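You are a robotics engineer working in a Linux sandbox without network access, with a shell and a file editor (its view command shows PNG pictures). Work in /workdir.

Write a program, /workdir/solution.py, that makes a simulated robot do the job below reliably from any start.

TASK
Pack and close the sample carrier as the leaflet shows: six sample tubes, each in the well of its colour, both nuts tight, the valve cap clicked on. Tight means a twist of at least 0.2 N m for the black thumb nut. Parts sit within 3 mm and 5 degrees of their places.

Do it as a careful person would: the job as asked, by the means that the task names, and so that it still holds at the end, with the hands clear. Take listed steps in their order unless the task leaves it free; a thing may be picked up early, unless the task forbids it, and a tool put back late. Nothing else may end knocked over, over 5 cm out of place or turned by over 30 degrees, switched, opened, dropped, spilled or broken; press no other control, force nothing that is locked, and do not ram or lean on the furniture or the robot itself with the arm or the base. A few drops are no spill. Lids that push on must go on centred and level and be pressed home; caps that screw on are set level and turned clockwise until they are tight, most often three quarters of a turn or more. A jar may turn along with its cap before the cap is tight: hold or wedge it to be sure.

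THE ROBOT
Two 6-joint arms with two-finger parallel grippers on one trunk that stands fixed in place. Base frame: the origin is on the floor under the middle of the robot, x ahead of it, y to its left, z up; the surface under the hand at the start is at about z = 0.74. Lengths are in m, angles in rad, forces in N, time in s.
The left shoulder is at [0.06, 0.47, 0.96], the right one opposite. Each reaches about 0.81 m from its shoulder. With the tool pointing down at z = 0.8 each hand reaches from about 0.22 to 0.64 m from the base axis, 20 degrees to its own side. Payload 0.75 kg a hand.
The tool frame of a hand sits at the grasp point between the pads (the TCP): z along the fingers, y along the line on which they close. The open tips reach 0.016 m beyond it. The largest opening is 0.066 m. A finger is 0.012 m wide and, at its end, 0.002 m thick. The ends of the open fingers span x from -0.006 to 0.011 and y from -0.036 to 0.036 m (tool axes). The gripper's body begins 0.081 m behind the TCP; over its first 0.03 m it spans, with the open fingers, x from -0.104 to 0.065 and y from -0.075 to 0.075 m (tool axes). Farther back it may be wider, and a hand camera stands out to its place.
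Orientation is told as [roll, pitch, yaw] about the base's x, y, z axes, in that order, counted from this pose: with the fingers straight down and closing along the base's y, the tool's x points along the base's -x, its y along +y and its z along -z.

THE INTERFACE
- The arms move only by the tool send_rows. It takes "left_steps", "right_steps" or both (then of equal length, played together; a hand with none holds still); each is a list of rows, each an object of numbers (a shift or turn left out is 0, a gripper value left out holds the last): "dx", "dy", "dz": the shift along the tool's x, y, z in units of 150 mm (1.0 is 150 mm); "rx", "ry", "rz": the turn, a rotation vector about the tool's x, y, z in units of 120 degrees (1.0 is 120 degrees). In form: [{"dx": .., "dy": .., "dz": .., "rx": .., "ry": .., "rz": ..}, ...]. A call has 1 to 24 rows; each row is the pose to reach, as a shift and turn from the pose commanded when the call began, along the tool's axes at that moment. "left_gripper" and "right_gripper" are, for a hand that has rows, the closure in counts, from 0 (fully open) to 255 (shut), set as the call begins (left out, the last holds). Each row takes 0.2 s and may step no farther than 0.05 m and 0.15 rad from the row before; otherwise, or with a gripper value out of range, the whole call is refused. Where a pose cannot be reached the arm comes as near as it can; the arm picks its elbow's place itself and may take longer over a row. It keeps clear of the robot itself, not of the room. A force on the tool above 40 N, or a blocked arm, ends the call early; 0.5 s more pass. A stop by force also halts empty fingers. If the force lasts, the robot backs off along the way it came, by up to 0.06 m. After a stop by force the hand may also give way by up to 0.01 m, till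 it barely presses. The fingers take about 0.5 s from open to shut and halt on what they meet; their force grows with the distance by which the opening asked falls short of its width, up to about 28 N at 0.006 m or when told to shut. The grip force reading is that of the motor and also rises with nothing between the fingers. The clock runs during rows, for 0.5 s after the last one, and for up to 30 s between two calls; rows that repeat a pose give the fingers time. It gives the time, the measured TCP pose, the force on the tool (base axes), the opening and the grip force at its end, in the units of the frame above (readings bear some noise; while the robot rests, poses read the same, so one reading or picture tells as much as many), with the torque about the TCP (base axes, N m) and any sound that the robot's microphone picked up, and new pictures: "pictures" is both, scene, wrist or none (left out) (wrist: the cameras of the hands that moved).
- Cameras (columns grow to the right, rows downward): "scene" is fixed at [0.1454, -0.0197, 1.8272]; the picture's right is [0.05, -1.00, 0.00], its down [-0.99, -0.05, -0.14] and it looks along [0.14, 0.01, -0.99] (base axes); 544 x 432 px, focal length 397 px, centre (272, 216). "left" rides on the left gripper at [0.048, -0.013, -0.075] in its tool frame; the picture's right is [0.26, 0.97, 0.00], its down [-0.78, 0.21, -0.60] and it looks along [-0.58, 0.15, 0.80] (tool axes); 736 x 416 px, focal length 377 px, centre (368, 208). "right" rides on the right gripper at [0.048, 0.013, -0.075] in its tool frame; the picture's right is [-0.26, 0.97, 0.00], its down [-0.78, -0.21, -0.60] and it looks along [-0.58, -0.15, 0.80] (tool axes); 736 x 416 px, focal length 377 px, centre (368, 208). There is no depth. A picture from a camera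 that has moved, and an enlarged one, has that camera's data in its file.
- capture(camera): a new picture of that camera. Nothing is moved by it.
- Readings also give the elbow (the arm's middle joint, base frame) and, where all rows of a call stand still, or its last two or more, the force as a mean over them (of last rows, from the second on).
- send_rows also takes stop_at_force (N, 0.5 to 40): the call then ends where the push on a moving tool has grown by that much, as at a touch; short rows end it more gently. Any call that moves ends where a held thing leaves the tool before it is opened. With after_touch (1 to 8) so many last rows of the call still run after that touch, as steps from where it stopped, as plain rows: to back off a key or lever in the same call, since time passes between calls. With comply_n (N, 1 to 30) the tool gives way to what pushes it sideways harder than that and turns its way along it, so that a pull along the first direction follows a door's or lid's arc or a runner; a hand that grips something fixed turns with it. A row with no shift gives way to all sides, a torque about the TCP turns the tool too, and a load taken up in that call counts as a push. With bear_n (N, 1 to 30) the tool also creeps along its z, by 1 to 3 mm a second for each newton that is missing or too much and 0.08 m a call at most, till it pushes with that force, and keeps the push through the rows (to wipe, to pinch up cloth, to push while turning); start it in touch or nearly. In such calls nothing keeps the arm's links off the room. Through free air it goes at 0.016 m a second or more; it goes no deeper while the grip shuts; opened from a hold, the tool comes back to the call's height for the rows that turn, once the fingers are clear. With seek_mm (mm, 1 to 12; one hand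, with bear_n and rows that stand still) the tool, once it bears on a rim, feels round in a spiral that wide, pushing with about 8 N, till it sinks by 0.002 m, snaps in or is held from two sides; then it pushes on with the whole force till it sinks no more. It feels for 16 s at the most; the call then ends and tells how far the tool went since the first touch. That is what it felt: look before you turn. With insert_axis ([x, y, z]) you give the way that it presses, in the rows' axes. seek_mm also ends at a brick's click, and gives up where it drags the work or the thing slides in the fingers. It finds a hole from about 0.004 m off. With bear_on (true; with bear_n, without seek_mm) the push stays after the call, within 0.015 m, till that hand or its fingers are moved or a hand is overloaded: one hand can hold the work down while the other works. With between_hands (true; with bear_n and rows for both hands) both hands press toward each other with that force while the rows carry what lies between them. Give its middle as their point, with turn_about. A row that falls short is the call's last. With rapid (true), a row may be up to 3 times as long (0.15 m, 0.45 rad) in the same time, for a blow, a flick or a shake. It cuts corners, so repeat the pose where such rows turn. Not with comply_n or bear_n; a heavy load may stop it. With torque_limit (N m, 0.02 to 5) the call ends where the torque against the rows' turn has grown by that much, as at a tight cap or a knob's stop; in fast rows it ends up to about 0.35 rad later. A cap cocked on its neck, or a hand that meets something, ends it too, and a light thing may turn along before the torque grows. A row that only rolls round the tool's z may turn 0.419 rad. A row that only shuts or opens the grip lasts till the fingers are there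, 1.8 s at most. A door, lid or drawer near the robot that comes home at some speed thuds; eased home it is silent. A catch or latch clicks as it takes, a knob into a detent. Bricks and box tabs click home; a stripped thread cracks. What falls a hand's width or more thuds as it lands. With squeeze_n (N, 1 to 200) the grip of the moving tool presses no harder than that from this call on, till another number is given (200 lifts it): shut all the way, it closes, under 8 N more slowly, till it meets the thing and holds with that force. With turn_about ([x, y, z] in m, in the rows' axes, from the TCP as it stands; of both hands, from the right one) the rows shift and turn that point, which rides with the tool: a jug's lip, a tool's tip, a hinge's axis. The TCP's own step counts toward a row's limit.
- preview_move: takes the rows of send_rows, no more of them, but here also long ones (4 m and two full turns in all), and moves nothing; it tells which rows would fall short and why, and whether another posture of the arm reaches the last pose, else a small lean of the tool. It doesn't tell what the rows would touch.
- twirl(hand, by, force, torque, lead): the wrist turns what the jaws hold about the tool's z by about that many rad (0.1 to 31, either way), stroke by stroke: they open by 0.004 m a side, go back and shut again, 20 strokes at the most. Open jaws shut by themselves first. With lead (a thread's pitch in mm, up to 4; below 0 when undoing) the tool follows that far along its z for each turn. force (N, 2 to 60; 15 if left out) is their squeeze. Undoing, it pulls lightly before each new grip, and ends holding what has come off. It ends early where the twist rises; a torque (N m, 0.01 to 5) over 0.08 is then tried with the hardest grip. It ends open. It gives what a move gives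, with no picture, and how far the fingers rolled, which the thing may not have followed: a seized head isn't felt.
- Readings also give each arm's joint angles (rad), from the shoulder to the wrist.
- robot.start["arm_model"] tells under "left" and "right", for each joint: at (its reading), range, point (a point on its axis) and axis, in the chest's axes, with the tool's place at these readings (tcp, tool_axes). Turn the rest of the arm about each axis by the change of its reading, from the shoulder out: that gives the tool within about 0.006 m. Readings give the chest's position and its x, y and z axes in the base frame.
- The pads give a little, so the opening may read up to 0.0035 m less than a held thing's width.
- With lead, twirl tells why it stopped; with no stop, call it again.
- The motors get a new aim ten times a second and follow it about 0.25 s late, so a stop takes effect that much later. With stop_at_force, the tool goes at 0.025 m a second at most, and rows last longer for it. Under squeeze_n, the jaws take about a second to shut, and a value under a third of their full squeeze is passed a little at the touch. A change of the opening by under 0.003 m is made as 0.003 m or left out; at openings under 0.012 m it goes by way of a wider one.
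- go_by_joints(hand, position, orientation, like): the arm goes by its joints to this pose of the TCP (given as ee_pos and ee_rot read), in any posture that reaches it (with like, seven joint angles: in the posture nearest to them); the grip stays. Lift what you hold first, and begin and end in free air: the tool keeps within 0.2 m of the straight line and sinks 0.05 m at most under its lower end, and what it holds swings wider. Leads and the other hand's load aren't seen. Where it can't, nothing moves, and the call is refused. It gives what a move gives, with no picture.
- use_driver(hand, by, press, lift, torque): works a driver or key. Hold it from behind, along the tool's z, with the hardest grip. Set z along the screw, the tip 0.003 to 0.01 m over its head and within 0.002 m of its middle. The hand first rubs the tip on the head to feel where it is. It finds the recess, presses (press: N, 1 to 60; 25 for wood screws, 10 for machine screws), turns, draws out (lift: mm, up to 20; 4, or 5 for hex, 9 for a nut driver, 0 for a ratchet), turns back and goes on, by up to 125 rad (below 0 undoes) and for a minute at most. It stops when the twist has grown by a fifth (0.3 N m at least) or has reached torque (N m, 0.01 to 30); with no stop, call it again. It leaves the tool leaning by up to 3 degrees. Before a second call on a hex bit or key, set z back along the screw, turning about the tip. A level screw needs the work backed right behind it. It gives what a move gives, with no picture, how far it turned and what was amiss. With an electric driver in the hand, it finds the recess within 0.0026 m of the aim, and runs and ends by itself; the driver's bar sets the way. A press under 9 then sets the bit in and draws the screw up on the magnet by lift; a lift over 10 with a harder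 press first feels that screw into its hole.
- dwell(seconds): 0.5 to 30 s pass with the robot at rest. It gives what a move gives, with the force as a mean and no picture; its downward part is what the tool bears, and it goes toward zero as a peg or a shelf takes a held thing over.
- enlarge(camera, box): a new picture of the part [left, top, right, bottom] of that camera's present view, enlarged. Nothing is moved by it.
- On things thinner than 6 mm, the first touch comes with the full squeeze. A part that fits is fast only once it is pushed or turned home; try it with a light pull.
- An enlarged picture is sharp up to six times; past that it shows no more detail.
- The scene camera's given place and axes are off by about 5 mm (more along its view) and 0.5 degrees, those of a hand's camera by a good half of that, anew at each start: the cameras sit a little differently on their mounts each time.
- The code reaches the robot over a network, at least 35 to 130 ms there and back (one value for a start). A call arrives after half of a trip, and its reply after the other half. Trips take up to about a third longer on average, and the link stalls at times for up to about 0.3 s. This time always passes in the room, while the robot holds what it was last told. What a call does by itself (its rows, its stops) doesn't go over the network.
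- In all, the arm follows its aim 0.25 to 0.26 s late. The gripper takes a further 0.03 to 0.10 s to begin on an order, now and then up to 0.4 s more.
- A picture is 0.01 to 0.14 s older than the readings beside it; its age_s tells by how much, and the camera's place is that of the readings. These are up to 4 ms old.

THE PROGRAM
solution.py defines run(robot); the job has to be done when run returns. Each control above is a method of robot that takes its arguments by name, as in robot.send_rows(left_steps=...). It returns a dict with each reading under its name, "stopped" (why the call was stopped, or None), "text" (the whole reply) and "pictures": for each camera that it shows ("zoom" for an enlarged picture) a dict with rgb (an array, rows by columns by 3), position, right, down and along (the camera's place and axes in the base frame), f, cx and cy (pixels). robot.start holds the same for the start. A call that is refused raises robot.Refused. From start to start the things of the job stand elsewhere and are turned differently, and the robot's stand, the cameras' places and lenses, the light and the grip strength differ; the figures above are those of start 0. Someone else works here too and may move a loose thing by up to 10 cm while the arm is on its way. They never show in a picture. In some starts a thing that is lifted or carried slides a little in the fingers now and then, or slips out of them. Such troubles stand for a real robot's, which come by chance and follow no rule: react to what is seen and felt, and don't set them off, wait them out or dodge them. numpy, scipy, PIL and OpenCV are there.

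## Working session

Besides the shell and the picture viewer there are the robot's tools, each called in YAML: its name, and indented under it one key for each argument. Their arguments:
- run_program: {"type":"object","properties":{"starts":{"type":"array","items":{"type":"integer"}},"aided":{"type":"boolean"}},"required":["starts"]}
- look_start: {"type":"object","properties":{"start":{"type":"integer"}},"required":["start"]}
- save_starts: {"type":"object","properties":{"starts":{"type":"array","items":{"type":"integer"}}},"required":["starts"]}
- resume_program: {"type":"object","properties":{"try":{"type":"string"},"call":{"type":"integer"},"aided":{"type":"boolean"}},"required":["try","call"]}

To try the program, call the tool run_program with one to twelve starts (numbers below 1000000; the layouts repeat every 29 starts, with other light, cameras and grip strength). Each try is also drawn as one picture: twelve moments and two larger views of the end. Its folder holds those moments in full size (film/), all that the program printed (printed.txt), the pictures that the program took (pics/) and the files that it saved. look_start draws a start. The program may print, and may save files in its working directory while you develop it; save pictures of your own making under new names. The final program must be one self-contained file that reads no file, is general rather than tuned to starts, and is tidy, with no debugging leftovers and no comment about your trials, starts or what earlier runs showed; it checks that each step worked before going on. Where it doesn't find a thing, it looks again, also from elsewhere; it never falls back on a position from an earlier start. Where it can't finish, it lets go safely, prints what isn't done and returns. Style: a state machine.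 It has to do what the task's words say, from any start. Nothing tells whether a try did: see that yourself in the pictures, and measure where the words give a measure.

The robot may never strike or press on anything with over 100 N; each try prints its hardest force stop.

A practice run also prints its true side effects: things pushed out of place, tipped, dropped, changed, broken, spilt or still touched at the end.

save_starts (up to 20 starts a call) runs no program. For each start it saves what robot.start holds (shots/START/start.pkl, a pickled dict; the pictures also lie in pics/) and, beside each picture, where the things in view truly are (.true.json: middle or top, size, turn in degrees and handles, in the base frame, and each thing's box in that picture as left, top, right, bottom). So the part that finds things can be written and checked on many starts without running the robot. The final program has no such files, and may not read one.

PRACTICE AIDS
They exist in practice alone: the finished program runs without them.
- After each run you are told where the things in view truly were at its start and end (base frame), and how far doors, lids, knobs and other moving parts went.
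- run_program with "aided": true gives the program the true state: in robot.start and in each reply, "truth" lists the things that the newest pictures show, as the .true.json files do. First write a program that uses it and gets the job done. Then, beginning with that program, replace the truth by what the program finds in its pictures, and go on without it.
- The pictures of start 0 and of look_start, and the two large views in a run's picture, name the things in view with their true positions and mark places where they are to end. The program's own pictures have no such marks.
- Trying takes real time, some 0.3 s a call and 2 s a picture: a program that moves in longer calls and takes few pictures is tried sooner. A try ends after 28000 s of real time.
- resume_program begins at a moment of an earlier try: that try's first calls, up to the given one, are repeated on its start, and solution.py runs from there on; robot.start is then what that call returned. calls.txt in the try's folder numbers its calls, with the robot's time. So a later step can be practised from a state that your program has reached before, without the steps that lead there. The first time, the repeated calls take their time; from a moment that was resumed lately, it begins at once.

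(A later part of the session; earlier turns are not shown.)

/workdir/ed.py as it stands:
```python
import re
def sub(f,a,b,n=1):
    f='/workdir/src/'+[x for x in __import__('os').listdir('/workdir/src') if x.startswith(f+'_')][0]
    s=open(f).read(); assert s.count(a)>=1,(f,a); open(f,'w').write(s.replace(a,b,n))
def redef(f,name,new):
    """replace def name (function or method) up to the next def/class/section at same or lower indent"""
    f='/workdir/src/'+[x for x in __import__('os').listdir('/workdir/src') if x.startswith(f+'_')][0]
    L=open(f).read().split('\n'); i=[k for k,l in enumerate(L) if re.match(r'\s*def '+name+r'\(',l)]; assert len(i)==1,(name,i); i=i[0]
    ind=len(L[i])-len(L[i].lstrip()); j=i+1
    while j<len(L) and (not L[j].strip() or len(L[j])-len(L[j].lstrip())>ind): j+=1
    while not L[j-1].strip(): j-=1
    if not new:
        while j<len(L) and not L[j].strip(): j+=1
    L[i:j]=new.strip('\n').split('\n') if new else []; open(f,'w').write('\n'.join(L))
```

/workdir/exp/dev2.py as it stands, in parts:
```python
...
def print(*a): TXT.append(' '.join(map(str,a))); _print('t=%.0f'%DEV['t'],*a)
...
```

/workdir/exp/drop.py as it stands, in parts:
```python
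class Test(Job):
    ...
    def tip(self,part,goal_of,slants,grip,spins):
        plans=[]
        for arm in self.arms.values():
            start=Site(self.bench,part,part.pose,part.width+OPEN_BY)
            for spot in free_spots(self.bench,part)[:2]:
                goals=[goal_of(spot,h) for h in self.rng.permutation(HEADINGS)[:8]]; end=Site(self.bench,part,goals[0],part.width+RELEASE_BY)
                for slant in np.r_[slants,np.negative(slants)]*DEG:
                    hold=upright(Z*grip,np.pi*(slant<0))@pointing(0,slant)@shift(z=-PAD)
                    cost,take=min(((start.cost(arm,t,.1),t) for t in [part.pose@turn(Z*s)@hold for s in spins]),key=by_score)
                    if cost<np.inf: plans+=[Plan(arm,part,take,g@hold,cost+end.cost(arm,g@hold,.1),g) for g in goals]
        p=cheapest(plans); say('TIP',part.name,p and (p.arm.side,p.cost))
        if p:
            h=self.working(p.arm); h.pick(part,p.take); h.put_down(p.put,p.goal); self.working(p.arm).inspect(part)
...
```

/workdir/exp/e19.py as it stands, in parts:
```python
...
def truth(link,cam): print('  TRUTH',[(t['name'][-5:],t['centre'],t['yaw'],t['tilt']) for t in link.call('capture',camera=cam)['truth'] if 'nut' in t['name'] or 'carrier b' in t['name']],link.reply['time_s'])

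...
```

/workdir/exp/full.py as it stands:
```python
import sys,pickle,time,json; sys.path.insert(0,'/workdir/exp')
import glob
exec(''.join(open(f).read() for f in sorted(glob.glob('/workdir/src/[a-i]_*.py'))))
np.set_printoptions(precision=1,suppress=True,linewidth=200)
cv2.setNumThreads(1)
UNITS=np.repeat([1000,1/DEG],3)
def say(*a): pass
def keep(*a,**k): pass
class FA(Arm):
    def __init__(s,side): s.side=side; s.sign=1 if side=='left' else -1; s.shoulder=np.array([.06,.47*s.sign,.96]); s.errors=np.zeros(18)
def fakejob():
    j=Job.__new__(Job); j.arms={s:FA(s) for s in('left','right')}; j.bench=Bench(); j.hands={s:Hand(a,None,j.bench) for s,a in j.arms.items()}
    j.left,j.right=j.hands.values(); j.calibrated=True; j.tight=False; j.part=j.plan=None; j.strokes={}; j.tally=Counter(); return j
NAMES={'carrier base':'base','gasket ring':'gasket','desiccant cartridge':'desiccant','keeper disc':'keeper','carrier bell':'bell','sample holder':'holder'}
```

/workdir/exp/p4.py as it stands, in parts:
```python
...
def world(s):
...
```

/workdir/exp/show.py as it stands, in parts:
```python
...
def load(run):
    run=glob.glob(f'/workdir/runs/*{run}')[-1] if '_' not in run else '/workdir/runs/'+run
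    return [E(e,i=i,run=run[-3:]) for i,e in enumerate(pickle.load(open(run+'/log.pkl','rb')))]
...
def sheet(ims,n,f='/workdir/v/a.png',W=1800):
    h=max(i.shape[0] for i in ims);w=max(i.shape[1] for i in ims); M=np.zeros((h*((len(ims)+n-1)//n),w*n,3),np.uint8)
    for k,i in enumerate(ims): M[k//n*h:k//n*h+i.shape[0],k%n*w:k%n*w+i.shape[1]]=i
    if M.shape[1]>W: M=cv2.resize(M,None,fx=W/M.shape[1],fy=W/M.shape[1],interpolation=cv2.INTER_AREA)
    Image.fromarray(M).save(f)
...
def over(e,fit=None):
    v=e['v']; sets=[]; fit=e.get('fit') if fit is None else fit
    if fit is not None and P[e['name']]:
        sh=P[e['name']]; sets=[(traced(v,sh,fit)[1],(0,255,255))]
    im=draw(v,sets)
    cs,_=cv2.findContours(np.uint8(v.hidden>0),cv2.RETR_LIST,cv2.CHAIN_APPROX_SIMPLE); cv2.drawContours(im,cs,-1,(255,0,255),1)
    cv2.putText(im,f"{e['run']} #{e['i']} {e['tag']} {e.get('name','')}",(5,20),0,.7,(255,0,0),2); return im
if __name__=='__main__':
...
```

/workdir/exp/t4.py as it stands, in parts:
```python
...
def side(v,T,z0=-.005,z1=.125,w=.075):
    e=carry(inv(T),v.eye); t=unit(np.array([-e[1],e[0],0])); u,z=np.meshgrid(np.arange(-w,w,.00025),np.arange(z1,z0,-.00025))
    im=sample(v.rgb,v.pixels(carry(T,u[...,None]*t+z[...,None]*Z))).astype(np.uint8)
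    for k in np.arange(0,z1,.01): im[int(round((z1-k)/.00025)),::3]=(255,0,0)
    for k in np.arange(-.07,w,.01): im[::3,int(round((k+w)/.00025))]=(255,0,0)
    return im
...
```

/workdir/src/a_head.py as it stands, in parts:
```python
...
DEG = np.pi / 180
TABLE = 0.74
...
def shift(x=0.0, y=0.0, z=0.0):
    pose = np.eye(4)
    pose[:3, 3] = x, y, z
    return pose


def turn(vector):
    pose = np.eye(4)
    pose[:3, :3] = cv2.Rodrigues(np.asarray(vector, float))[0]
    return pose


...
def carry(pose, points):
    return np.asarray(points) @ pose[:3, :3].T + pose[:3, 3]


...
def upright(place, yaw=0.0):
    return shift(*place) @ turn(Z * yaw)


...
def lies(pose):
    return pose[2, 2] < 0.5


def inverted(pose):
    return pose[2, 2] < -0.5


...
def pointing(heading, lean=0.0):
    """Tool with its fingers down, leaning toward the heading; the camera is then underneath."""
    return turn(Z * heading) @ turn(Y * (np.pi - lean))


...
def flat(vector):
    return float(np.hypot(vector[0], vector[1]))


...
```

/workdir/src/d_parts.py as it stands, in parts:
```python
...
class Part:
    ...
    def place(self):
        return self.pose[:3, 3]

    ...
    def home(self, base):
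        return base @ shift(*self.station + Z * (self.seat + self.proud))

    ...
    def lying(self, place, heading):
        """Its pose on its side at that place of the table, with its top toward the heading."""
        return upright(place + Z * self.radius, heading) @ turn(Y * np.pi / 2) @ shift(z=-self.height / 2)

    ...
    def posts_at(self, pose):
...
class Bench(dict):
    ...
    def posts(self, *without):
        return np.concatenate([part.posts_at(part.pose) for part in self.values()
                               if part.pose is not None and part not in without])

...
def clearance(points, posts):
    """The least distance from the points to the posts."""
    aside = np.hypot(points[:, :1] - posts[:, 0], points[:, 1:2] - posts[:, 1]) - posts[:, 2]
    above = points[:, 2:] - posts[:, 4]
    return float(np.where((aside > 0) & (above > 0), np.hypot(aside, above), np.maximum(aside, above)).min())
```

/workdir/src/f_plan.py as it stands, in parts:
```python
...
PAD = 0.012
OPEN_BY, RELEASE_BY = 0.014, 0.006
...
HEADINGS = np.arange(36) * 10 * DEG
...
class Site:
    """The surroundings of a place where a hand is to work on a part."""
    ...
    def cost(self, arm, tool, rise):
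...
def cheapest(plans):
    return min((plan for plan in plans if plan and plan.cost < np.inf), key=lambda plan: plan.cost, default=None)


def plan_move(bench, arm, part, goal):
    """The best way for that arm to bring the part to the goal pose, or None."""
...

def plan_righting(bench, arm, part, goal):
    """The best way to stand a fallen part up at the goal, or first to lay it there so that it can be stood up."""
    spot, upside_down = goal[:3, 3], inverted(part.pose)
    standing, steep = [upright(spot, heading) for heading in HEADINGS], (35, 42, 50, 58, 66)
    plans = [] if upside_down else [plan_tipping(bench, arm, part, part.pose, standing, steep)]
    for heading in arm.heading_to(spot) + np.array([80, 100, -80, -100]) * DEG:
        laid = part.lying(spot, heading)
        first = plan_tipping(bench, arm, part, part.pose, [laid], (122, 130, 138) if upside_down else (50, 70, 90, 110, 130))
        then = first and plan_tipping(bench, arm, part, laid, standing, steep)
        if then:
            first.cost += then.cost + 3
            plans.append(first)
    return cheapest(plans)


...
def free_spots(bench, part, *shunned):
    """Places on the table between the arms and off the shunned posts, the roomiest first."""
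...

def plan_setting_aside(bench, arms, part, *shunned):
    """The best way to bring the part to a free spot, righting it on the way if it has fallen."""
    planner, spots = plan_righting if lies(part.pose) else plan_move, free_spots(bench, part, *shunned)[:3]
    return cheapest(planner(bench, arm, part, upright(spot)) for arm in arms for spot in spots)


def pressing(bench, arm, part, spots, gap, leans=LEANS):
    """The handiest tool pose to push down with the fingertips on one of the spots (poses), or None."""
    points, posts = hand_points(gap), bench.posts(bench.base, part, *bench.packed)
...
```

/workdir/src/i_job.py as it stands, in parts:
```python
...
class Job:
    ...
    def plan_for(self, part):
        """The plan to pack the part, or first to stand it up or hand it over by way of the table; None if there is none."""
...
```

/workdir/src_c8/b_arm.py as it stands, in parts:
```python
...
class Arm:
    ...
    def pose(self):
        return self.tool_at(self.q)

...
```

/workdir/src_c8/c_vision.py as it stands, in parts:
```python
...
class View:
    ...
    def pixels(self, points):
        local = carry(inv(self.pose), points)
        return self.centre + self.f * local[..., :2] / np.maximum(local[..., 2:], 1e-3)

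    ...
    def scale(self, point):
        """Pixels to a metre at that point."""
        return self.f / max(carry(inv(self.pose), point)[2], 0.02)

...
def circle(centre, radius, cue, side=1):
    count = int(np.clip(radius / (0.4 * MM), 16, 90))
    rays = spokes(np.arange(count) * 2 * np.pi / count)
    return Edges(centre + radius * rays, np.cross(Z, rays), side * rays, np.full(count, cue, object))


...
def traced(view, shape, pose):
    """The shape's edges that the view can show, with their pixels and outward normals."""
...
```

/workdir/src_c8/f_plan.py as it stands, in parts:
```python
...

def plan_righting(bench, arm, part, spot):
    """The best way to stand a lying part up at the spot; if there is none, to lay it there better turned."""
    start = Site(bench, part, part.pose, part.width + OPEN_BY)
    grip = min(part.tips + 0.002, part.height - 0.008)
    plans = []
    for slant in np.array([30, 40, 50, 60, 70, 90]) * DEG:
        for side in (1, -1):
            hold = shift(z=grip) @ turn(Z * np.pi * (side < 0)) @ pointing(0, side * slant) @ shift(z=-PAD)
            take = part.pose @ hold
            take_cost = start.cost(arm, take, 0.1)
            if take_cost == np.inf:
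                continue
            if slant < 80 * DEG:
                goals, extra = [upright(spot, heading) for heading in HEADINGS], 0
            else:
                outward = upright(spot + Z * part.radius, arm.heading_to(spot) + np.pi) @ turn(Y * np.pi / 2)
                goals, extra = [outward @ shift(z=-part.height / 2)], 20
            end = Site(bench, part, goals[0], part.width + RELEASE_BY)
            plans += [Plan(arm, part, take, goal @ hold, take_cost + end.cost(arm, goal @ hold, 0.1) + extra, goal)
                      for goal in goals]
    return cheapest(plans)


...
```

```bash
cd /workdir/exp; cat > r4.py <<'EOF'
from p4 import *
def one(s):
    rng=np.random.default_rng(s); out=[]
    for name,inv_ in (('first nut',1),('valve cap',1),('first nut',0),('valve cap',0),('red tube',0),('desiccant',0)):
        j=world(s); P=j.bench; p=P[name]
        for q in P.values():
            if q is p: break
            if q.seat: q.packed=True; q.pose=q.home(P.base.pose)
        if p.pose is None: continue
        pl=np.r_[p.place[:2],TABLE]
        if name=='red tube': pl=free_spots(P,p)[int(rng.integers(3))]
        p.pose=upright(pl+Z*p.height)@turn(X*np.pi) if inv_ else p.lying(pl,rng.uniform(0,6.28)); o=name[-3:]+'%d(%d,%d):'%(inv_,*pl[:2]*100)
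        if j.plan_for(p): continue
        start=Site(P,p,p.pose,p.width+OPEN_BY)
        grip,spins=(p.height-.009,HEADINGS) if inv_ else (max(p.tips+.004,.009),[0])
        for arm in j.arms.values():
            o+=arm.side[0]
            for sl in ((115,122,130,138,150) if inv_ else (50,70,90,110,130)):
                o+='%d'%min(9,sum(start.cost(arm,p.pose@turn(Z*sp)@upright(Z*grip,np.pi*(sg<0))@pointing(0,sg*sl*DEG)@shift(z=-PAD),.08)<np.inf for sg in(1,-1) for sp in spins))
        o+=' gap%d'%(clearance(p.posts_at(p.pose)[:,[0,1,3]],P.posts(p))*1000-p.radius*1000)
        out.append(o)
    print(s,' | '.join(out),flush=True)
if __name__=='__main__': Pool(2).map(one,range(0,29,2),1)
EOF
time python3 r4.py
```

```text
2 cap1(48,5):l00002r00002 gap15 | cap0(48,5):l00000r00000 gap11
0 cap1(30,13):l00899r00289 gap65 | cap0(30,13):l02222r00002 gap64 | ant0(56,-6):l00000r00000 gap28
4 nut1(36,10):l00999r00499 gap54 | cap1(35,-8):l00499r00999 gap68 | ant0(62,-5):l00000r00000 gap5
6 nut1(41,28):l00999r00000 gap64 | cap1(20,9):l00299r00244 gap65 | nut0(41,28):l02221r00000 gap61 | cap0(20,9):l00000r00000 gap63
10 nut1(29,32):l00899r00000 gap60
8 cap1(28,3):l00129r00389 gap82 | nut0(33,7):l01000r00000 gap30
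14 nut1(30,24):l00999r00000 gap101 | ant0(61,3):l00000r00000 gap-4
12 
16 cap1(34,26):l00999r00000 gap40 | ant0(59,8):l00000r00000 gap21
18 nut1(53,18):l00042r00000 gap38 | cap1(28,9):l00169r00169 gap49 | nut0(53,18):l00000r00000 gap36
20 nut1(54,26):l00699r00000 gap65 | cap1(37,25):l00999r00000 gap109
22 nut1(38,19):l00899r00000 gap29 | cap1(64,24):l00020r00000 gap64 | cap0(64,24):l00000r00000 gap63
26 nut1(35,25):l00999r00000 gap98 | cap1(40,-18):l00000r00999 gap32 | ant0(62,-14):l00000r00000 gap36
24 nut1(35,43):l00999r00000 gap219 | cap1(26,19):l00999r00240 gap108 | cap0(26,19):l00200r00000 gap105 | ant0(59,7):l00000r00000 gap25
28 nut1(45,55):l00999r00000 gap93 | cap1(31,28):l00999r00000 gap35
real	1m7.245s
user	2m7.404s
sys	0m0.073s
```

```bash
cd /workdir; python3 - <<'EOF'
from ed import *
redef('f','free_spots','''
def roomiest(bench, part, shunned, asides, worth):
    """A few places on the table, clear of the shunned posts too, in the order of their worth(places, room)."""
    aheads = max(0.25, bench.front + 0.025 + part.radius) + np.arange(21) * 0.01
    grid = np.array([(x, y, TABLE) for x in aheads for y in asides])
    posts = np.concatenate([bench.posts(part), *shunned])
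    room = (np.hypot(grid[:, :1] - posts[:, 0], grid[:, 1:2] - posts[:, 1]) - posts[:, 2]).min(1) - part.radius
    spots = []
    for i in np.argsort(0.3 * np.maximum(aheads[4] - grid[:, 0], 0) - worth(grid, room)):
        if room[i] > 0.008 and len(spots) < 6 and all(flat(grid[i] - spot) > 0.035 for spot in spots):
            spots.append(grid[i])
    return spots


def free_spots(bench, part, *shunned):
    """Places that both arms reach."""
    def worth(places, room):
        far = np.hypot(places[:, 0] - 0.06, abs(places[:, 1]) + 0.47)
        return np.minimum(room, 0.04) - 0.15 * np.maximum(far - 0.56, 0)
    return roomiest(bench, part, shunned, np.arange(-0.14, 0.17, 0.01), worth)


def open_spots(bench, arm, part, *shunned):
    """Places where that arm's hand has room to lean."""
    def worth(places, room):
        return np.minimum(room, 0.12) - 0.5 * abs(np.linalg.norm((places - arm.shoulder)[:, :2], axis=1) - 0.38)
    return roomiest(bench, part, shunned, 0.08 + 0.16 * arm.sign + np.arange(-0.2, 0.21, 0.02), worth)
''')
redef('f','plan_setting_aside','''
def plan_setting_aside(bench, arms, part, *shunned):
    """The best way to bring the part to a free place, righting it on the way if it has fallen."""
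    if lies(part.pose):
        return cheapest(plan_righting(bench, arm, part, spot) for arm in arms for spot in open_spots(bench, arm, part, *shunned)[:4])
    spots = free_spots(bench, part, *shunned)[:3]
    return cheapest(plan_move(bench, arm, part, upright(spot)) for arm in arms for spot in spots)
''')
sub('f','''def plan_righting(bench, arm, part, goal):
    """The best way to stand a fallen part up at the goal, or first to lay it there so that it can be stood up."""
    spot, upside_down = goal[:3, 3], inverted(part.pose)
''','''def plan_righting(bench, arm, part, spot):
    """The best way to stand a fallen part up at the spot, or first to lay it there so that it can be stood up."""
    upside_down = inverted(part.pose)
''')
sub('f','(122, 130, 138) if upside_down','(125, 135, 145) if upside_down')
EOF
cd exp; time python3 r1.py; python3 - <<'EOF'
import json
T=json.load(open('/workdir/truth.json'))
import numpy as np
c=np.array([t['centre'] for s in T.values() for t in s]); print(c.min(0),c.max(0)); print({t['name'] for s in T.values() for t in s})
EOF
```

```text
2 st nut: l6.9 l1.9 | ve cap: NONE | st nut: l6.4 l2.0 | ve cap: NONE | d tube: l1.5 | iccant: l3.0
0 st nut: l7.5 l2.0 | ve cap: l7.6 l2.3 | st nut: l5.9 l1.9 | ve cap: l6.3 l2.3 | d tube: r3.7 | iccant: NONE
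4 st nut: l7.0 l2.0 | ve cap: r7.5 r2.3 | st nut: l5.8 l1.9 | ve cap: r4.0 | d tube: l4.2 | iccant: NONE
6 st nut: l7.1 l2.0 | ve cap: l7.7 l2.3 | st nut: l5.8 l2.0 | ve cap: NONE | d tube: l5.6 l1.8 | iccant: l1.8
10 st nut: NONE | ve cap: r7.9 r2.3 | st nut: l5.9 l1.8 | ve cap: l6.4 l2.2 | d tube: l2.4 | iccant: l1.3
8 st nut: l7.0 l2.0 | ve cap: l8.2 l2.3 | st nut: l7.1 l1.9 | ve cap: l6.4 l2.2 | d tube: r1.5 | iccant: r1.6
14 st nut: l7.3 l2.4 | ve cap: r7.4 r2.3 | st nut: l1.9 | ve cap: r2.8 | d tube: r5.6 r1.7 | iccant: NONE
12 st nut: r7.2 r2.0 | ve cap: r7.4 r2.3 | st nut: l4.2 | ve cap: r2.6 | d tube: l1.4 | iccant: l1.0
18 st nut: NONE | ve cap: r7.7 r2.2 | st nut: NONE | ve cap: l3.3 | d tube: r2.0 | iccant: l2.5
16 st nut: l6.9 l1.9 | ve cap: l7.5 l2.1 | st nut: l5.8 l1.9 | ve cap: l6.3 l2.2 | d tube: r5.7 r1.7 | iccant: NONE
20 st nut: l7.1 l1.9 | ve cap: l7.4 l2.2 | st nut: l1.9 | ve cap: l6.2 l2.3 | d tube: r1.6 | iccant: l5.4 l1.6
22 st nut: l7.0 l1.9 | ve cap: NONE | st nut: l8.1 l1.9 | ve cap: NONE | d tube: r5.6 r1.7 | iccant: l5.5 l1.6
24 st nut: l6.9 l1.9 | ve cap: l7.4 l2.2 | st nut: l4.3 | ve cap: l6.2 l2.3 | d tube: r1.7 | iccant: NONE
26 st nut: l6.9 l1.9 | ve cap: r7.5 r2.1 | st nut: l5.7 l1.9 | ve cap: r3.6 | d tube: r1.0 | iccant: NONE
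28 st nut: NONE | ve cap: NONE | st nut: l2.0 | ve cap: l6.1 l2.1 | d tube: r6.1 r1.7 | iccant: r7.8 r1.6
[ 0.19  -0.419  0.745] [0.725 0.611 0.873]
{'green sample tube', 'sample holder', 'keeper disc', 'desiccant cartridge', 'carrier bell', 'red sample tube', 'gasket ring', 'valve cap', 'white sample tube', 'blue sample tube', 'yellow sample tube', 'black thumb nut', 'purple sample tube', 'sample carrier leaflet', 'gasket rest', 'orange sample tube', 'carrier base'}
real	3m36.727s
user	7m6.056s
sys	0m0.115s
```

```bash
cd /workdir; sed -i 's/for spot in free_spots(self.bench,part)\[:2\]/for spot in open_spots(self.bench,arm,part)[:3]/; s/self.rng.permutation(HEADINGS)\[:8\]/self.rng.permutation(HEADINGS)[:10]/' exp/drop.py; cat src/[a-i]_*.py exp/dev2.py exp/drop.py > solution.py; python3 exp/lint.py solution.py | grep -v "unused local"
```

```text
unused globals {'os', 'run'}
unused methods set()
unknown attrs {'values', 'SPAN', 'CORNER'}
long lines 19
```

run_program:
  starts: [233,236,240,242,245,248]

```text
start 233: the program ran to its end; ended at 690 s after 414 calls; force stops 0; side effects: none; picture: runs/035_start233/film.png
truly, at the start (base frame, m): carrier base middle [0.45, 0.09, 0.759], turned -90.0 degrees; gasket ring middle [0.32, 0.331, 0.753], turned -91.0 degrees; desiccant cartridge middle [0.328, 0.009, 0.782], turned -124.0 degrees; keeper disc middle [0.352, -0.314, 0.75], turned -60.0 degrees; carrier bell middle [0.499, 0.374, 0.801], turned -108.0 degrees; red sample tube middle [0.372, -0.204, 0.771], turned -45.0 degrees; green sample tube middle [0.58, 0.004, 0.771], turned 167.0 degrees; blue sample tube middle [0.578, -0.057, 0.771], turned -19.0 degrees; white sample tube middle [0.652, -0.137, 0.771], turned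 -172.0 degrees; orange sample tube middle [0.59, -0.195, 0.771], turned 143.0 degrees; black thumb nut middle [0.304, 0.092, 0.747], turned -165.0 degrees; black thumb nut middle [0.312, 0.455, 0.747], turned -119.0 degrees; valve cap middle [0.233, 0.134, 0.748], turned -162.0 degrees; purple sample tube middle [0.459, -0.231, 0.775], turned -61.0 degrees; gasket rest middle [0.32, 0.331, 0.745], turned -91.0 degrees; sample holder middle [0.485, -0.165, 0.749], turned -90.0 degrees
truly, at the end (base frame, m): 
t=690 Not done: the gasket is not packed, the red tube is not packed, the yellow tube is not packed, the green tube is not packed, the blue tube is not packed, the white tube is not packed, the orange tube is not packed, the desiccant is not packed, the keeper is not packed, the bell is not packed, the first nut is not packed, the second nut is not packed, the valve cap is not packed, the nuts are not tight

start 236: the program ran to its end; ended at 547 s after 342 calls; force stops 0; side effects: none; picture: runs/035_start236/film.png
truly, at the start (base frame, m): carrier base middle [0.5, 0.04, 0.759], turned -90.0 degrees; gasket ring middle [0.392, 0.327, 0.753], turned -75.0 degrees; desiccant cartridge middle [0.62, -0.058, 0.782], turned -136.0 degrees; keeper disc middle [0.401, -0.317, 0.75], turned -108.0 degrees; carrier bell middle [0.566, 0.34, 0.801], turned -85.0 degrees; red sample tube middle [0.503, -0.419, 0.771], turned 94.0 degrees; yellow sample tube middle [0.525, -0.145, 0.771], turned 22.0 degrees; green sample tube middle [0.707, -0.319, 0.771], turned 151.0 degrees; blue sample tube middle [0.372, 0.027, 0.771], turned -153.0 degrees; white sample tube middle [0.303, -0.194, 0.771], turned 57.0 degrees; orange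 sample tube middle [0.368, -0.182, 0.771], turned 174.0 degrees; black thumb nut middle [0.363, 0.105, 0.747], turned -7.0 degrees; black thumb nut middle [0.292, 0.196, 0.747], turned -123.0 degrees; valve cap middle [0.359, -0.084, 0.748], turned -154.0 degrees; purple sample tube middle [0.559, -0.256, 0.775], turned -64.0 degrees; gasket rest middle [0.392, 0.327, 0.745], turned -75.0 degrees
truly, at the end (base frame, m): carrier base middle [0.5, 0.04, 0.759], turned -90.0 degrees; gasket ring middle [0.392, 0.327, 0.753], turned -75.0 degrees; desiccant cartridge middle [0.62, -0.058, 0.782], turned -136.0 degrees; keeper disc middle [0.401, -0.317, 0.75], turned -108.0 degrees; carrier bell middle [0.566, 0.34, 0.801], turned -85.0 degrees; red sample tube middle [0.503, -0.419, 0.771], turned 94.0 degrees; yellow sample tube middle [0.525, -0.145, 0.771], turned 22.0 degrees; green sample tube middle [0.707, -0.319, 0.771], turned 151.0 degrees; blue sample tube middle [0.372, 0.027, 0.771], turned -153.0 degrees; white sample tube middle [0.438, 0.442, 0.771], turned 141.0 degrees; orange sample tube middle [0.369, -0.182, 0.771], turned 173.0 degrees; black thumb nut middle [0.363, 0.105, 0.747], turned -7.0 degrees; black thumb nut middle [0.288, 0.179, 0.747], turned -134.0 degrees; valve cap middle [0.267, -0.085, 0.748], turned -152.0 degrees; gasket rest middle [0.392, 0.327, 0.745], turned -75.0 degrees
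t=547 Not done: the gasket is not packed, the red tube is not packed, the yellow tube is not packed, the green tube is not packed, the blue tube is not packed, the white tube is not packed, the orange tube is not packed, the desiccant is not packed, the keeper is not packed, the bell is not packed, the first nut is not packed, the second nut is not packed, the valve cap is not packed, the nuts are not tight

start 240: the program ran to its end; ended at 378 s after 253 calls; force stops 0; side effects: none; picture: runs/035_start240/film.png
truly, at the start (base frame, m): carrier base middle [0.446, 0.071, 0.759], turned -88.0 degrees; gasket ring middle [0.313, 0.285, 0.753], turned -74.0 degrees; desiccant cartridge middle [0.38, -0.249, 0.782], turned 60.0 degrees; keeper disc middle [0.285, -0.182, 0.75], turned 29.0 degrees; carrier bell middle [0.494, 0.366, 0.801], turned -104.0 degrees; red sample tube middle [0.667, -0.227, 0.771], turned 50.0 degrees; yellow sample tube middle [0.654, -0.142, 0.771], turned -39.0 degrees; green sample tube middle [0.557, 0.194, 0.771], turned -172.0 degrees; blue sample tube middle [0.559, -0.335, 0.771], turned -61.0 degrees; white sample tube middle [0.585, 0.053, 0.771], turned -156.0 degrees; orange sample tube middle [0.553, -0.142, 0.771], turned 123.0 degrees; black thumb nut middle [0.331, 0.076, 0.747], turned -97.0 degrees; black thumb nut middle [0.312, 0.176, 0.747], turned -107.0 degrees; valve cap middle [0.286, 0.036, 0.748], turned -48.0 degrees; gasket rest middle [0.313, 0.285, 0.745], turned -74.0 degrees; purple sample tube middle [0.459, -0.231, 0.775], turned -61.0 degrees
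truly, at the end (base frame, m): carrier base middle [0.446, 0.071, 0.759], turned -88.0 degrees; gasket ring middle [0.313, 0.285, 0.753], turned -74.0 degrees; desiccant cartridge middle [0.38, -0.249, 0.782], turned 60.0 degrees; keeper disc middle [0.285, -0.182, 0.75], turned 29.0 degrees; carrier bell middle [0.494, 0.366, 0.801], turned -104.0 degrees; red sample tube middle [0.667, -0.227, 0.771], turned 50.0 degrees; yellow sample tube middle [0.654, -0.142, 0.771], turned -39.0 degrees; green sample tube middle [0.557, 0.194, 0.771], turned -172.0 degrees; blue sample tube middle [0.559, -0.335, 0.771], turned -61.0 degrees; white sample tube middle [0.585, 0.053, 0.771], turned -156.0 degrees; orange sample tube middle [0.553, -0.142, 0.771], turned 123.0 degrees; black thumb nut middle [0.256, 0.048, 0.747], turned -89.0 degrees; black thumb nut middle [0.312, 0.176, 0.747], turned -107.0 degrees; valve cap middle [0.254, -0.037, 0.748], turned -27.0 degrees; gasket rest middle [0.313, 0.285, 0.745], turned -74.0 degrees; purple sample tube middle [0.459, -0.231, 0.775], turned -61.0 degrees
t=253 Setback in CHOOSE: the first nut is not where it was seen
t=378 Not done: the gasket is not packed, the red tube is not packed, the yellow tube is not packed, the green tube is not packed, the blue tube is not packed, the white tube is not packed, the orange tube is not packed, the desiccant is not packed, the keeper is not packed, the bell is not packed, the first nut is not packed, the second nut is not packed, the valve cap is not packed, the nuts are not tight

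start 242: the program ran to its end; ended at 514 s after 326 calls; force stops 0; side effects: none; picture: runs/035_start242/film.png
truly, at the start (base frame, m): carrier base middle [0.461, 0.262, 0.759], turned -94.0 degrees; gasket ring middle [0.328, 0.465, 0.753], turned -90.0 degrees; desiccant cartridge middle [0.404, 0.05, 0.782], turned -19.0 degrees; keeper disc middle [0.289, 0.116, 0.75], turned -47.0 degrees; carrier bell middle [0.507, 0.594, 0.801], turned -82.0 degrees; red sample tube middle [0.636, -0.095, 0.771], turned -166.0 degrees; yellow sample tube middle [0.356, -0.084, 0.771], turned 74.0 degrees; green sample tube middle [0.542, 0.444, 0.771], turned -82.0 degrees; blue sample tube middle [0.355, 0.265, 0.771], turned -88.0 degrees; white sample tube middle [0.488, -0.117, 0.771], turned -139.0 degrees; orange sample tube middle [0.587, 0.059, 0.771], turned 6.0 degrees; black thumb nut middle [0.294, 0.32, 0.747], turned -128.0 degrees; black thumb nut middle [0.589, 0.199, 0.747], turned -120.0 degrees; valve cap middle [0.391, 0.097, 0.748], turned 25.0 degrees; purple sample tube middle [0.459, -0.031, 0.775], turned -61.0 degrees; sample holder middle [0.485, 0.035, 0.749], turned -90.0 degrees
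truly, at the end (base frame, m): carrier base middle [0.461, 0.262, 0.759], turned -94.0 degrees; gasket ring middle [0.328, 0.465, 0.753], turned -90.0 degrees; desiccant cartridge middle [0.404, 0.05, 0.782], turned -19.0 degrees; keeper disc middle [0.289, 0.116, 0.75], turned -47.0 degrees; carrier bell middle [0.507, 0.594, 0.801], turned -82.0 degrees; red sample tube middle [0.636, -0.095, 0.771], turned -166.0 degrees; yellow sample tube middle [0.289, 0.013, 0.771], turned 84.0 degrees; green sample tube middle [0.542, 0.444, 0.771], turned -82.0 degrees; blue sample tube middle [0.355, 0.265, 0.771], turned -88.0 degrees; white sample tube middle [0.488, -0.117, 0.771], turned -139.0 degrees; orange sample tube middle [0.587, 0.059, 0.771], turned 6.0 degrees; black thumb nut middle [0.294, 0.32, 0.747], turned -128.0 degrees; black thumb nut middle [0.423, 0.418, 0.747], turned 93.0 degrees; valve cap middle [0.334, 0.202, 0.748], turned 4.0 degrees; gasket rest middle [0.328, 0.465, 0.745], turned -90.0 degrees
t=514 Not done: the gasket is not packed, the red tube is not packed, the yellow tube is not packed, the green tube is not packed, the blue tube is not packed, the white tube is not packed, the orange tube is not packed, the desiccant is not packed, the keeper is not packed, the bell is not packed, the first nut is not packed, the second nut is not packed, the valve cap is not packed, the nuts are not tight

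start 245: the program ran to its end; ended at 385 s after 256 calls; force stops 0; side effects: none; picture: runs/035_start245/film.png
truly, at the start (base frame, m): carrier base middle [0.45, 0.14, 0.759], turned -90.0 degrees; gasket ring middle [0.318, 0.385, 0.753], turned -91.0 degrees; desiccant cartridge middle [0.331, 0.082, 0.782], turned 95.0 degrees; keeper disc middle [0.316, -0.115, 0.75], turned -123.0 degrees; carrier bell middle [0.515, 0.487, 0.801], turned -177.0 degrees; red sample tube middle [0.633, -0.215, 0.771], turned -90.0 degrees; yellow sample tube middle [0.559, 0.226, 0.771], turned -124.0 degrees; green sample tube middle [0.318, 0.001, 0.771], turned 164.0 degrees; blue sample tube middle [0.573, 0.144, 0.771], turned 8.0 degrees; white sample tube middle [0.579, 0.039, 0.771], turned 44.0 degrees; orange sample tube middle [0.588, -0.02, 0.771], turned -24.0 degrees; black thumb nut middle [0.32, 0.147, 0.747], turned -118.0 degrees; black thumb nut middle [0.458, 0.334, 0.747], turned -119.0 degrees; valve cap middle [0.52, 0.305, 0.748], turned 40.0 degrees; gasket rest middle [0.318, 0.385, 0.745], turned -91.0 degrees; purple sample tube middle [0.459, -0.181, 0.775], turned -61.0 degrees
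truly, at the end (base frame, m): carrier base middle [0.45, 0.14, 0.759], turned -90.0 degrees; gasket ring middle [0.318, 0.385, 0.753], turned -91.0 degrees; desiccant cartridge middle [0.331, 0.082, 0.782], turned 95.0 degrees; keeper disc middle [0.316, -0.115, 0.75], turned -123.0 degrees; carrier bell middle [0.515, 0.487, 0.801], turned -177.0 degrees; red sample tube middle [0.633, -0.215, 0.771], turned -90.0 degrees; yellow sample tube middle [0.559, 0.226, 0.771], turned -124.0 degrees; green sample tube middle [0.318, 0.001, 0.771], turned 164.0 degrees; blue sample tube middle [0.573, 0.144, 0.771], turned 8.0 degrees; white sample tube middle [0.579, 0.039, 0.771], turned 44.0 degrees; orange sample tube middle [0.588, -0.02, 0.771], turned -24.0 degrees; black thumb nut middle [0.32, 0.147, 0.747], turned -118.0 degrees; black thumb nut middle [0.511, 0.341, 0.747], turned -113.0 degrees; valve cap middle [0.308, 0.224, 0.748], turned -43.0 degrees; gasket rest middle [0.318, 0.385, 0.745], turned -91.0 degrees; purple sample tube middle [0.459, -0.181, 0.775], turned -61.0 degrees
t=262 Setback in CHOOSE: the first nut is not where it was seen
t=385 Not done: the gasket is not packed, the red tube is not packed, the yellow tube is not packed, the green tube is not packed, the blue tube is not packed, the white tube is not packed, the orange tube is not packed, the desiccant is not packed, the keeper is not packed, the bell is not packed, the first nut is not packed, the second nut is not packed, the valve cap is not packed, the nuts are not tight

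start 248: the program ran to its end; ended at 624 s after 377 calls; force stops 0; side effects: none; picture: runs/035_start248/film.png
truly, at the start (base frame, m): carrier base middle [0.45, 0.14, 0.759], turned -90.0 degrees; gasket ring middle [0.299, 0.358, 0.753], turned -88.0 degrees; desiccant cartridge middle [0.59, 0.085, 0.782], turned 149.0 degrees; keeper disc middle [0.294, 0.112, 0.75], turned 173.0 degrees; carrier bell middle [0.482, 0.432, 0.801], turned -95.0 degrees; red sample tube middle [0.326, -0.085, 0.771], turned 76.0 degrees; yellow sample tube middle [0.63, -0.084, 0.771], turned 76.0 degrees; green sample tube middle [0.303, -0.017, 0.771], turned 175.0 degrees; blue sample tube middle [0.565, -0.035, 0.771], turned 93.0 degrees; white sample tube middle [0.629, -0.173, 0.771], turned 29.0 degrees; orange sample tube middle [0.534, -0.248, 0.771], turned 35.0 degrees; black thumb nut middle [0.294, 0.207, 0.747], turned -161.0 degrees; black thumb nut middle [0.581, 0.139, 0.747], turned -73.0 degrees; valve cap middle [0.342, 0.269, 0.748], turned -119.0 degrees; purple sample tube middle [0.459, -0.181, 0.775], turned -61.0 degrees; sample holder middle [0.485, -0.115, 0.749], turned -90.0 degrees
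truly, at the end (base frame, m): carrier base middle [0.45, 0.14, 0.759], turned -90.0 degrees; gasket ring middle [0.299, 0.358, 0.753], turned -88.0 degrees; desiccant cartridge middle [0.59, 0.085, 0.782], turned 149.0 degrees; keeper disc middle [0.295, 0.112, 0.75], turned 173.0 degrees; carrier bell middle [0.482, 0.432, 0.801], turned -95.0 degrees; red sample tube middle [0.294, -0.089, 0.771], turned 76.0 degrees; green sample tube middle [0.303, -0.017, 0.771], turned 175.0 degrees; blue sample tube middle [0.565, -0.035, 0.771], turned 93.0 degrees; white sample tube middle [0.629, -0.173, 0.771], turned 29.0 degrees; black thumb nut middle [0.287, 0.213, 0.747], turned -164.0 degrees; black thumb nut middle [0.325, 0.18, 0.747], turned 42.0 degrees; valve cap middle [0.415, 0.359, 0.748], turned -105.0 degrees; gasket rest middle [0.299, 0.358, 0.745], turned -88.0 degrees; purple sample tube middle [0.459, -0.181, 0.775], turned -61.0 degrees
t=624 Not done: the gasket is not packed, the red tube is not packed, the yellow tube is not packed, the green tube is not packed, the blue tube is not packed, the white tube is not packed, the orange tube is not packed, the desiccant is not packed, the keeper is not packed, the bell is not packed, the first nut is not packed, the second nut is not packed, the valve cap is not packed, the nuts are not tight
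```

```bash
cd /workdir; for s in 233 236 240 242 245 248; do echo == $s; grep -E "TIP|DROP|RIGHT|inspect [a-z]|Setback|LOST|NO PLAN|put down|heard|gap " runs/035_start$s/trace.txt | cut -c1-120 | sed -E 's/np.float64\(([0-9.]{3})[0-9]*\)/\1/; s/gap ([0-9.]+).*/gap \1/' | tr '\n' ';' | sed 's/  */ /g; s/; TIP/\nTIP/g; s/; RIGHT/\nRIGHT/g; s/; DROP/\nDROP/g'; echo; done
```

```text
== 233
 TIP valve cap ('left', 2.1); gap 16.00; put down [ 0.1 -1.4 1.7]; inspect valve cap [23 14 22 14 11 88 87 14 23 23 26 23 19 15 82 80 17 18 20 23]
TIP first nut ('left', 2.2); gap 24.60; put down [-0.1 -0.8 -0.3]; inspect first nut [23 23 13 17 14 27 30 15 15 21 18 17 18 18 71 72 20 15 17 12]
TIP first nut ('left', 2.4); gap 24.60; put down [ 0.7 -1.3 5.7]; inspect first nut [81 99 25 19 24 30 24 28 28 33 30 29 21 26 30 34 23 20 25 25]
DROP green tube 2.28; gap 21.50; inspect first nut [81 99 28 14 27 31 27 31 27 28 30 29 24 30 30 30 22 20 25 21]; inspect second nut [102 71 29 25 24 23 24 24 15 25 23 26 25 23 23 27 24 28 26 24]; inspect valve cap [18 14 19 12 16 87 86 16 23 20 30 21 16 17 77 77 18 18 19 19]
RIGHT green tube 90.00 ('right', 6.1, 0, 0, 90); gap 21.50; put down [ 0.6 -0.1 1.1]
RIGHT green tube 90.00 ('right', 2.1, 32, 58, 0); gap 21.50; put down [ 0.6 -0.7 -0.1]
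RIGHT first nut 180.00 ('left', 7.4, 45, 45, 90); gap 23.80; put down [-0.8 -1. -0.4]
RIGHT first nut 90.00 ('left', 2.3, 48, 42, 0); gap 25.00; put down [-0.4 -0.3 -0. ]
RIGHT valve cap 90.00 ('left', 4.6, 40, 50, 0); gap 16.00; put down [-0.5 -0.3 1.6]; inspect first nut [103 78 23 22 22 27 30 29 28 26 23 26 26 25 27 28 25 21 21 23]; inspect second nut [102 74 24 21 23 20 22 24 16 25 24 27 24 21 23 26 24 29 22 24]; inspect valve cap [104 88 31 28 20 27 30 31 23 19 18 33 25 23 20 29 30 17 17 20];
== 236
 TIP valve cap ('right', 2.3); gap 15.80; put down [4.9 5.1 8.5]; inspect valve cap [13 4 11 13 3 8 7 5 6 6 6 9 8 1 6 6 5 9 7 10]
TIP first nut ('left', 1.8); gap 24.60; put down [ 0.5 -0.9 0.2]; inspect first nut [21 19 14 18 54 21 12 16 19 22 15 19 29 77 36 19 13 16 19 18]
DROP white tube 0.51; gap 21.40; inspect first nut [103 74 21 25 30 21 28 27 25 24 23 22 23 26 22 24 28 27 27 23]; inspect second nut [23 18 15 27 53 23 18 15 17 17 15 21 21 77 48 14 16 17 15 17]; inspect valve cap [104 72 27 22 17 23 27 28 23 25 31 32 24 17 25 34 33 27 22 27]
RIGHT white tube 90.00 ('left', 5.6, 20, 20, 90); gap 21.60; put down [-2.5 -1.3 -0.2]
RIGHT white tube 90.00 ('left', 1.7, 32, 58, 0); gap 21.40; put down [-0. 1.3 0.3]
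RIGHT second nut 90.00 ('left', 1.8, 48, 42, 0); gap 25.00; put down [ 0.4 -0.7 0.5]; inspect first nut [104 75 26 27 29 20 26 25 25 23 24 24 22 27 23 26 27 23 25 22]; inspect second nut [104 74 29 26 29 29 27 24 24 24 27 26 21 25 25 23 26 29 21 32]; inspect valve cap [103 72 29 23 20 21 28 30 20 20 31 29 24 21 23 34 34 23 23 28];
== 240
 TIP valve cap ('right', 2.1); gap 15.70; put down [1.1 0.9 2.2]; inspect valve cap [25 18 24 20 19 17 77 81 78 16 23 27 22 20 16 86 86 61 12 18]
TIP valve cap ('right', 1.9); gap 15.70; put down [-0.5 0.5 0.7]; inspect valve cap [104 72 28 27 19 21 29 30 20 20 27 33 30 19 23 31 31 29 18 19]
TIP first nut ('right', 1.8);Setback in CHOOSE: the first nut is not where it was seen; inspect valve cap [104 72 27 27 16 19 29 29 20 19 29 31 33 23 22 31 33 27 18 25]; inspect valve cap [104 72 27 25 18 19 30 28 20 20 27 32 32 22 19 34 30 24 18 25];
== 242
 TIP valve cap ('left', 3.1); gap 15.60; put down [ 0.6 -1.6 2.6]; inspect valve cap [29 19 24 20 14 67 87 87 16 25 29 29 22 14 81 80 78 16 22 24]
TIP valve cap ('left', 2.7); gap 16.10; put down [1.4 0.7 1.4]; inspect valve cap [104 72 28 32 25 18 25 32 32 27 24 28 32 27 21 20 28 28 23 19]
TIP first nut ('left', 2.7); gap 23.90; put down [ 0.4 -0.9 0.6]; inspect first nut [23 19 13 15 18 16 12 17 52 24 18 14 15 18 17 18 21 73 23 15]
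DROP yellow tube 0.51; gap 21.50; inspect first nut [104 68 28 21 25 29 23 26 23 26 22 23 23 26 25 24 21 23 29 21]; inspect second nut [28 19 19 19 18 14 11 18 54 21 17 13 10 19 17 15 23 75 21 16]; inspect valve cap [104 72 23 28 25 19 24 34 31 25 23 27 34 26 21 20 29 28 21 20]
RIGHT second nut 90.00 ('left', 2.3, 48, 42, 0); gap 24.80; put down [ 0.3 -0.7 0.1]; inspect first nut [104 76 30 24 28 26 30 23 28 25 28 27 26 24 26 27 19 30 23 24]; inspect second nut [104 75 20 22 27 30 25 29 22 25 27 25 26 28 24 23 22 23 22 25]; inspect valve cap [104 72 25 30 24 16 24 32 31 24 22 25 33 26 23 22 27 28 22 20];
== 245
 TIP valve cap ('left', 2.2); gap 15.80; put down [-0.1 -1.9 1.5]; inspect valve cap [22 17 19 15 12 88 88 15 18 22 24 21 16 16 81 81 15 20 22 22]
TIP valve cap ('left', 2.2); gap 15.80; put down [-0.7 -1.9 0.4]; inspect valve cap [104 72 26 29 23 20 24 33 34 21 20 29 32 25 22 22 31 29 20 17]
TIP first nut ('left', 2.6);Setback in CHOOSE: the first nut is not where it was seen; inspect valve cap [104 72 27 25 20 18 27 33 33 22 18 29 34 27 21 22 29 29 21 19]; inspect valve cap [104 72 25 26 20 18 24 34 34 22 25 30 32 27 19 18 29 29 19 21];
== 248
 TIP valve cap ('left', 2.2); gap 16.20; put down [ 2.1 -6.4 4.4]; inspect valve cap [27 17 25 19 12 62 87 77 17 25 27 27 15 14 55 80 80 16 19 24]
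TIP first nut ('left', 3.4); gap 25.00; put down [-1.3 -1.5 -0.2]; inspect first nut [24 19 15 13 17 32 43 15 20 17 21 13 16 19 72 71 17 15 15 18]
TIP first nut ('left', 4.0); gap 24.80; put down [ 0.7 -1.3 1.2]; inspect first nut [80 99 23 19 27 26 31 30 28 34 32 24 24 32 21 28 23 27 31 32]
DROP red tube 0.51; gap 21.60; inspect first nut [78 99 27 22 27 25 29 27 27 34 32 26 24 31 27 32 22 27 32 33]; inspect second nut [104 73 23 22 27 24 26 26 27 24 25 26 24 25 24 26 27 28 27 30]; inspect valve cap [28 17 26 18 14 86 86 80 17 22 21 26 20 15 82 80 79 15 19 23]
RIGHT first nut 180.00 ('left', 7.1, 45, 45, 90); gap 24.70; put down [0.4 0.7 0.1]
RIGHT first nut 90.00 ('left', 2.2, 40, 50, 0); gap 25.00; put down [0.2 0.2 1.1]
RIGHT valve cap 90.00 ('left', 4.7, 40, 50, 0); gap 16.20; put down [ 1. -0.6 1.9]; inspect first nut [104 73 26 25 27 19 25 23 25 22 23 23 23 28 21 23 22 29 29 24]; inspect second nut [103 74 23 24 28 24 26 27 26 22 24 27 23 29 25 24 25 23 24 25]; inspect valve cap [104 88 16 23 25 27 21 21 34 30 25 20 25 32 33 24 18 28 31 22];
```

```bash
cd /workdir/exp; cat > c9.py <<'EOF'
from show import *
ims=[]
for run,pick in (('035_start233',(0,1,-2,-1)),('035_start240',(0,1)),('035_start248',(0,1,-2,-1)),('035_start236',(0,1))):
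    L=[e for e in load(run) if e['tag']=='inspect' and e['name']=='valve cap']
    for k in pick:
        e=L[k]; v=e['v']; c=v.pixels(carry(e['fit'],Z*.008)); s=.03*v.scale(e['fit'][:3,3]); z=330/s
        im=cv2.warpAffine(np.clip(v.rgb,0,255).astype(np.uint8),np.float32([[z,0,170-z*c[0]],[0,z,170-z*c[1]]]),(340,340),flags=cv2.INTER_CUBIC)
        for u in (traced(v,cap_shape,e['fit'])[1]-c)*z+170: cv2.circle(im,(int(u[0]),int(u[1])),1,(0,255,255),-1)
        u=(v.pixels(carry(e['fit'],Z*.016))-c)*z+170; cv2.circle(im,(int(u[0]),int(u[1])),4,(0,0,255),-1)
        cv2.putText(im,f"{e['run']} #{e['i']}",(5,20),0,.6,(0,0,0),2); ims.append(im)
sheet(ims,4,W=1360)
EOF
python3 c9.py
```

```text
(no output)
```

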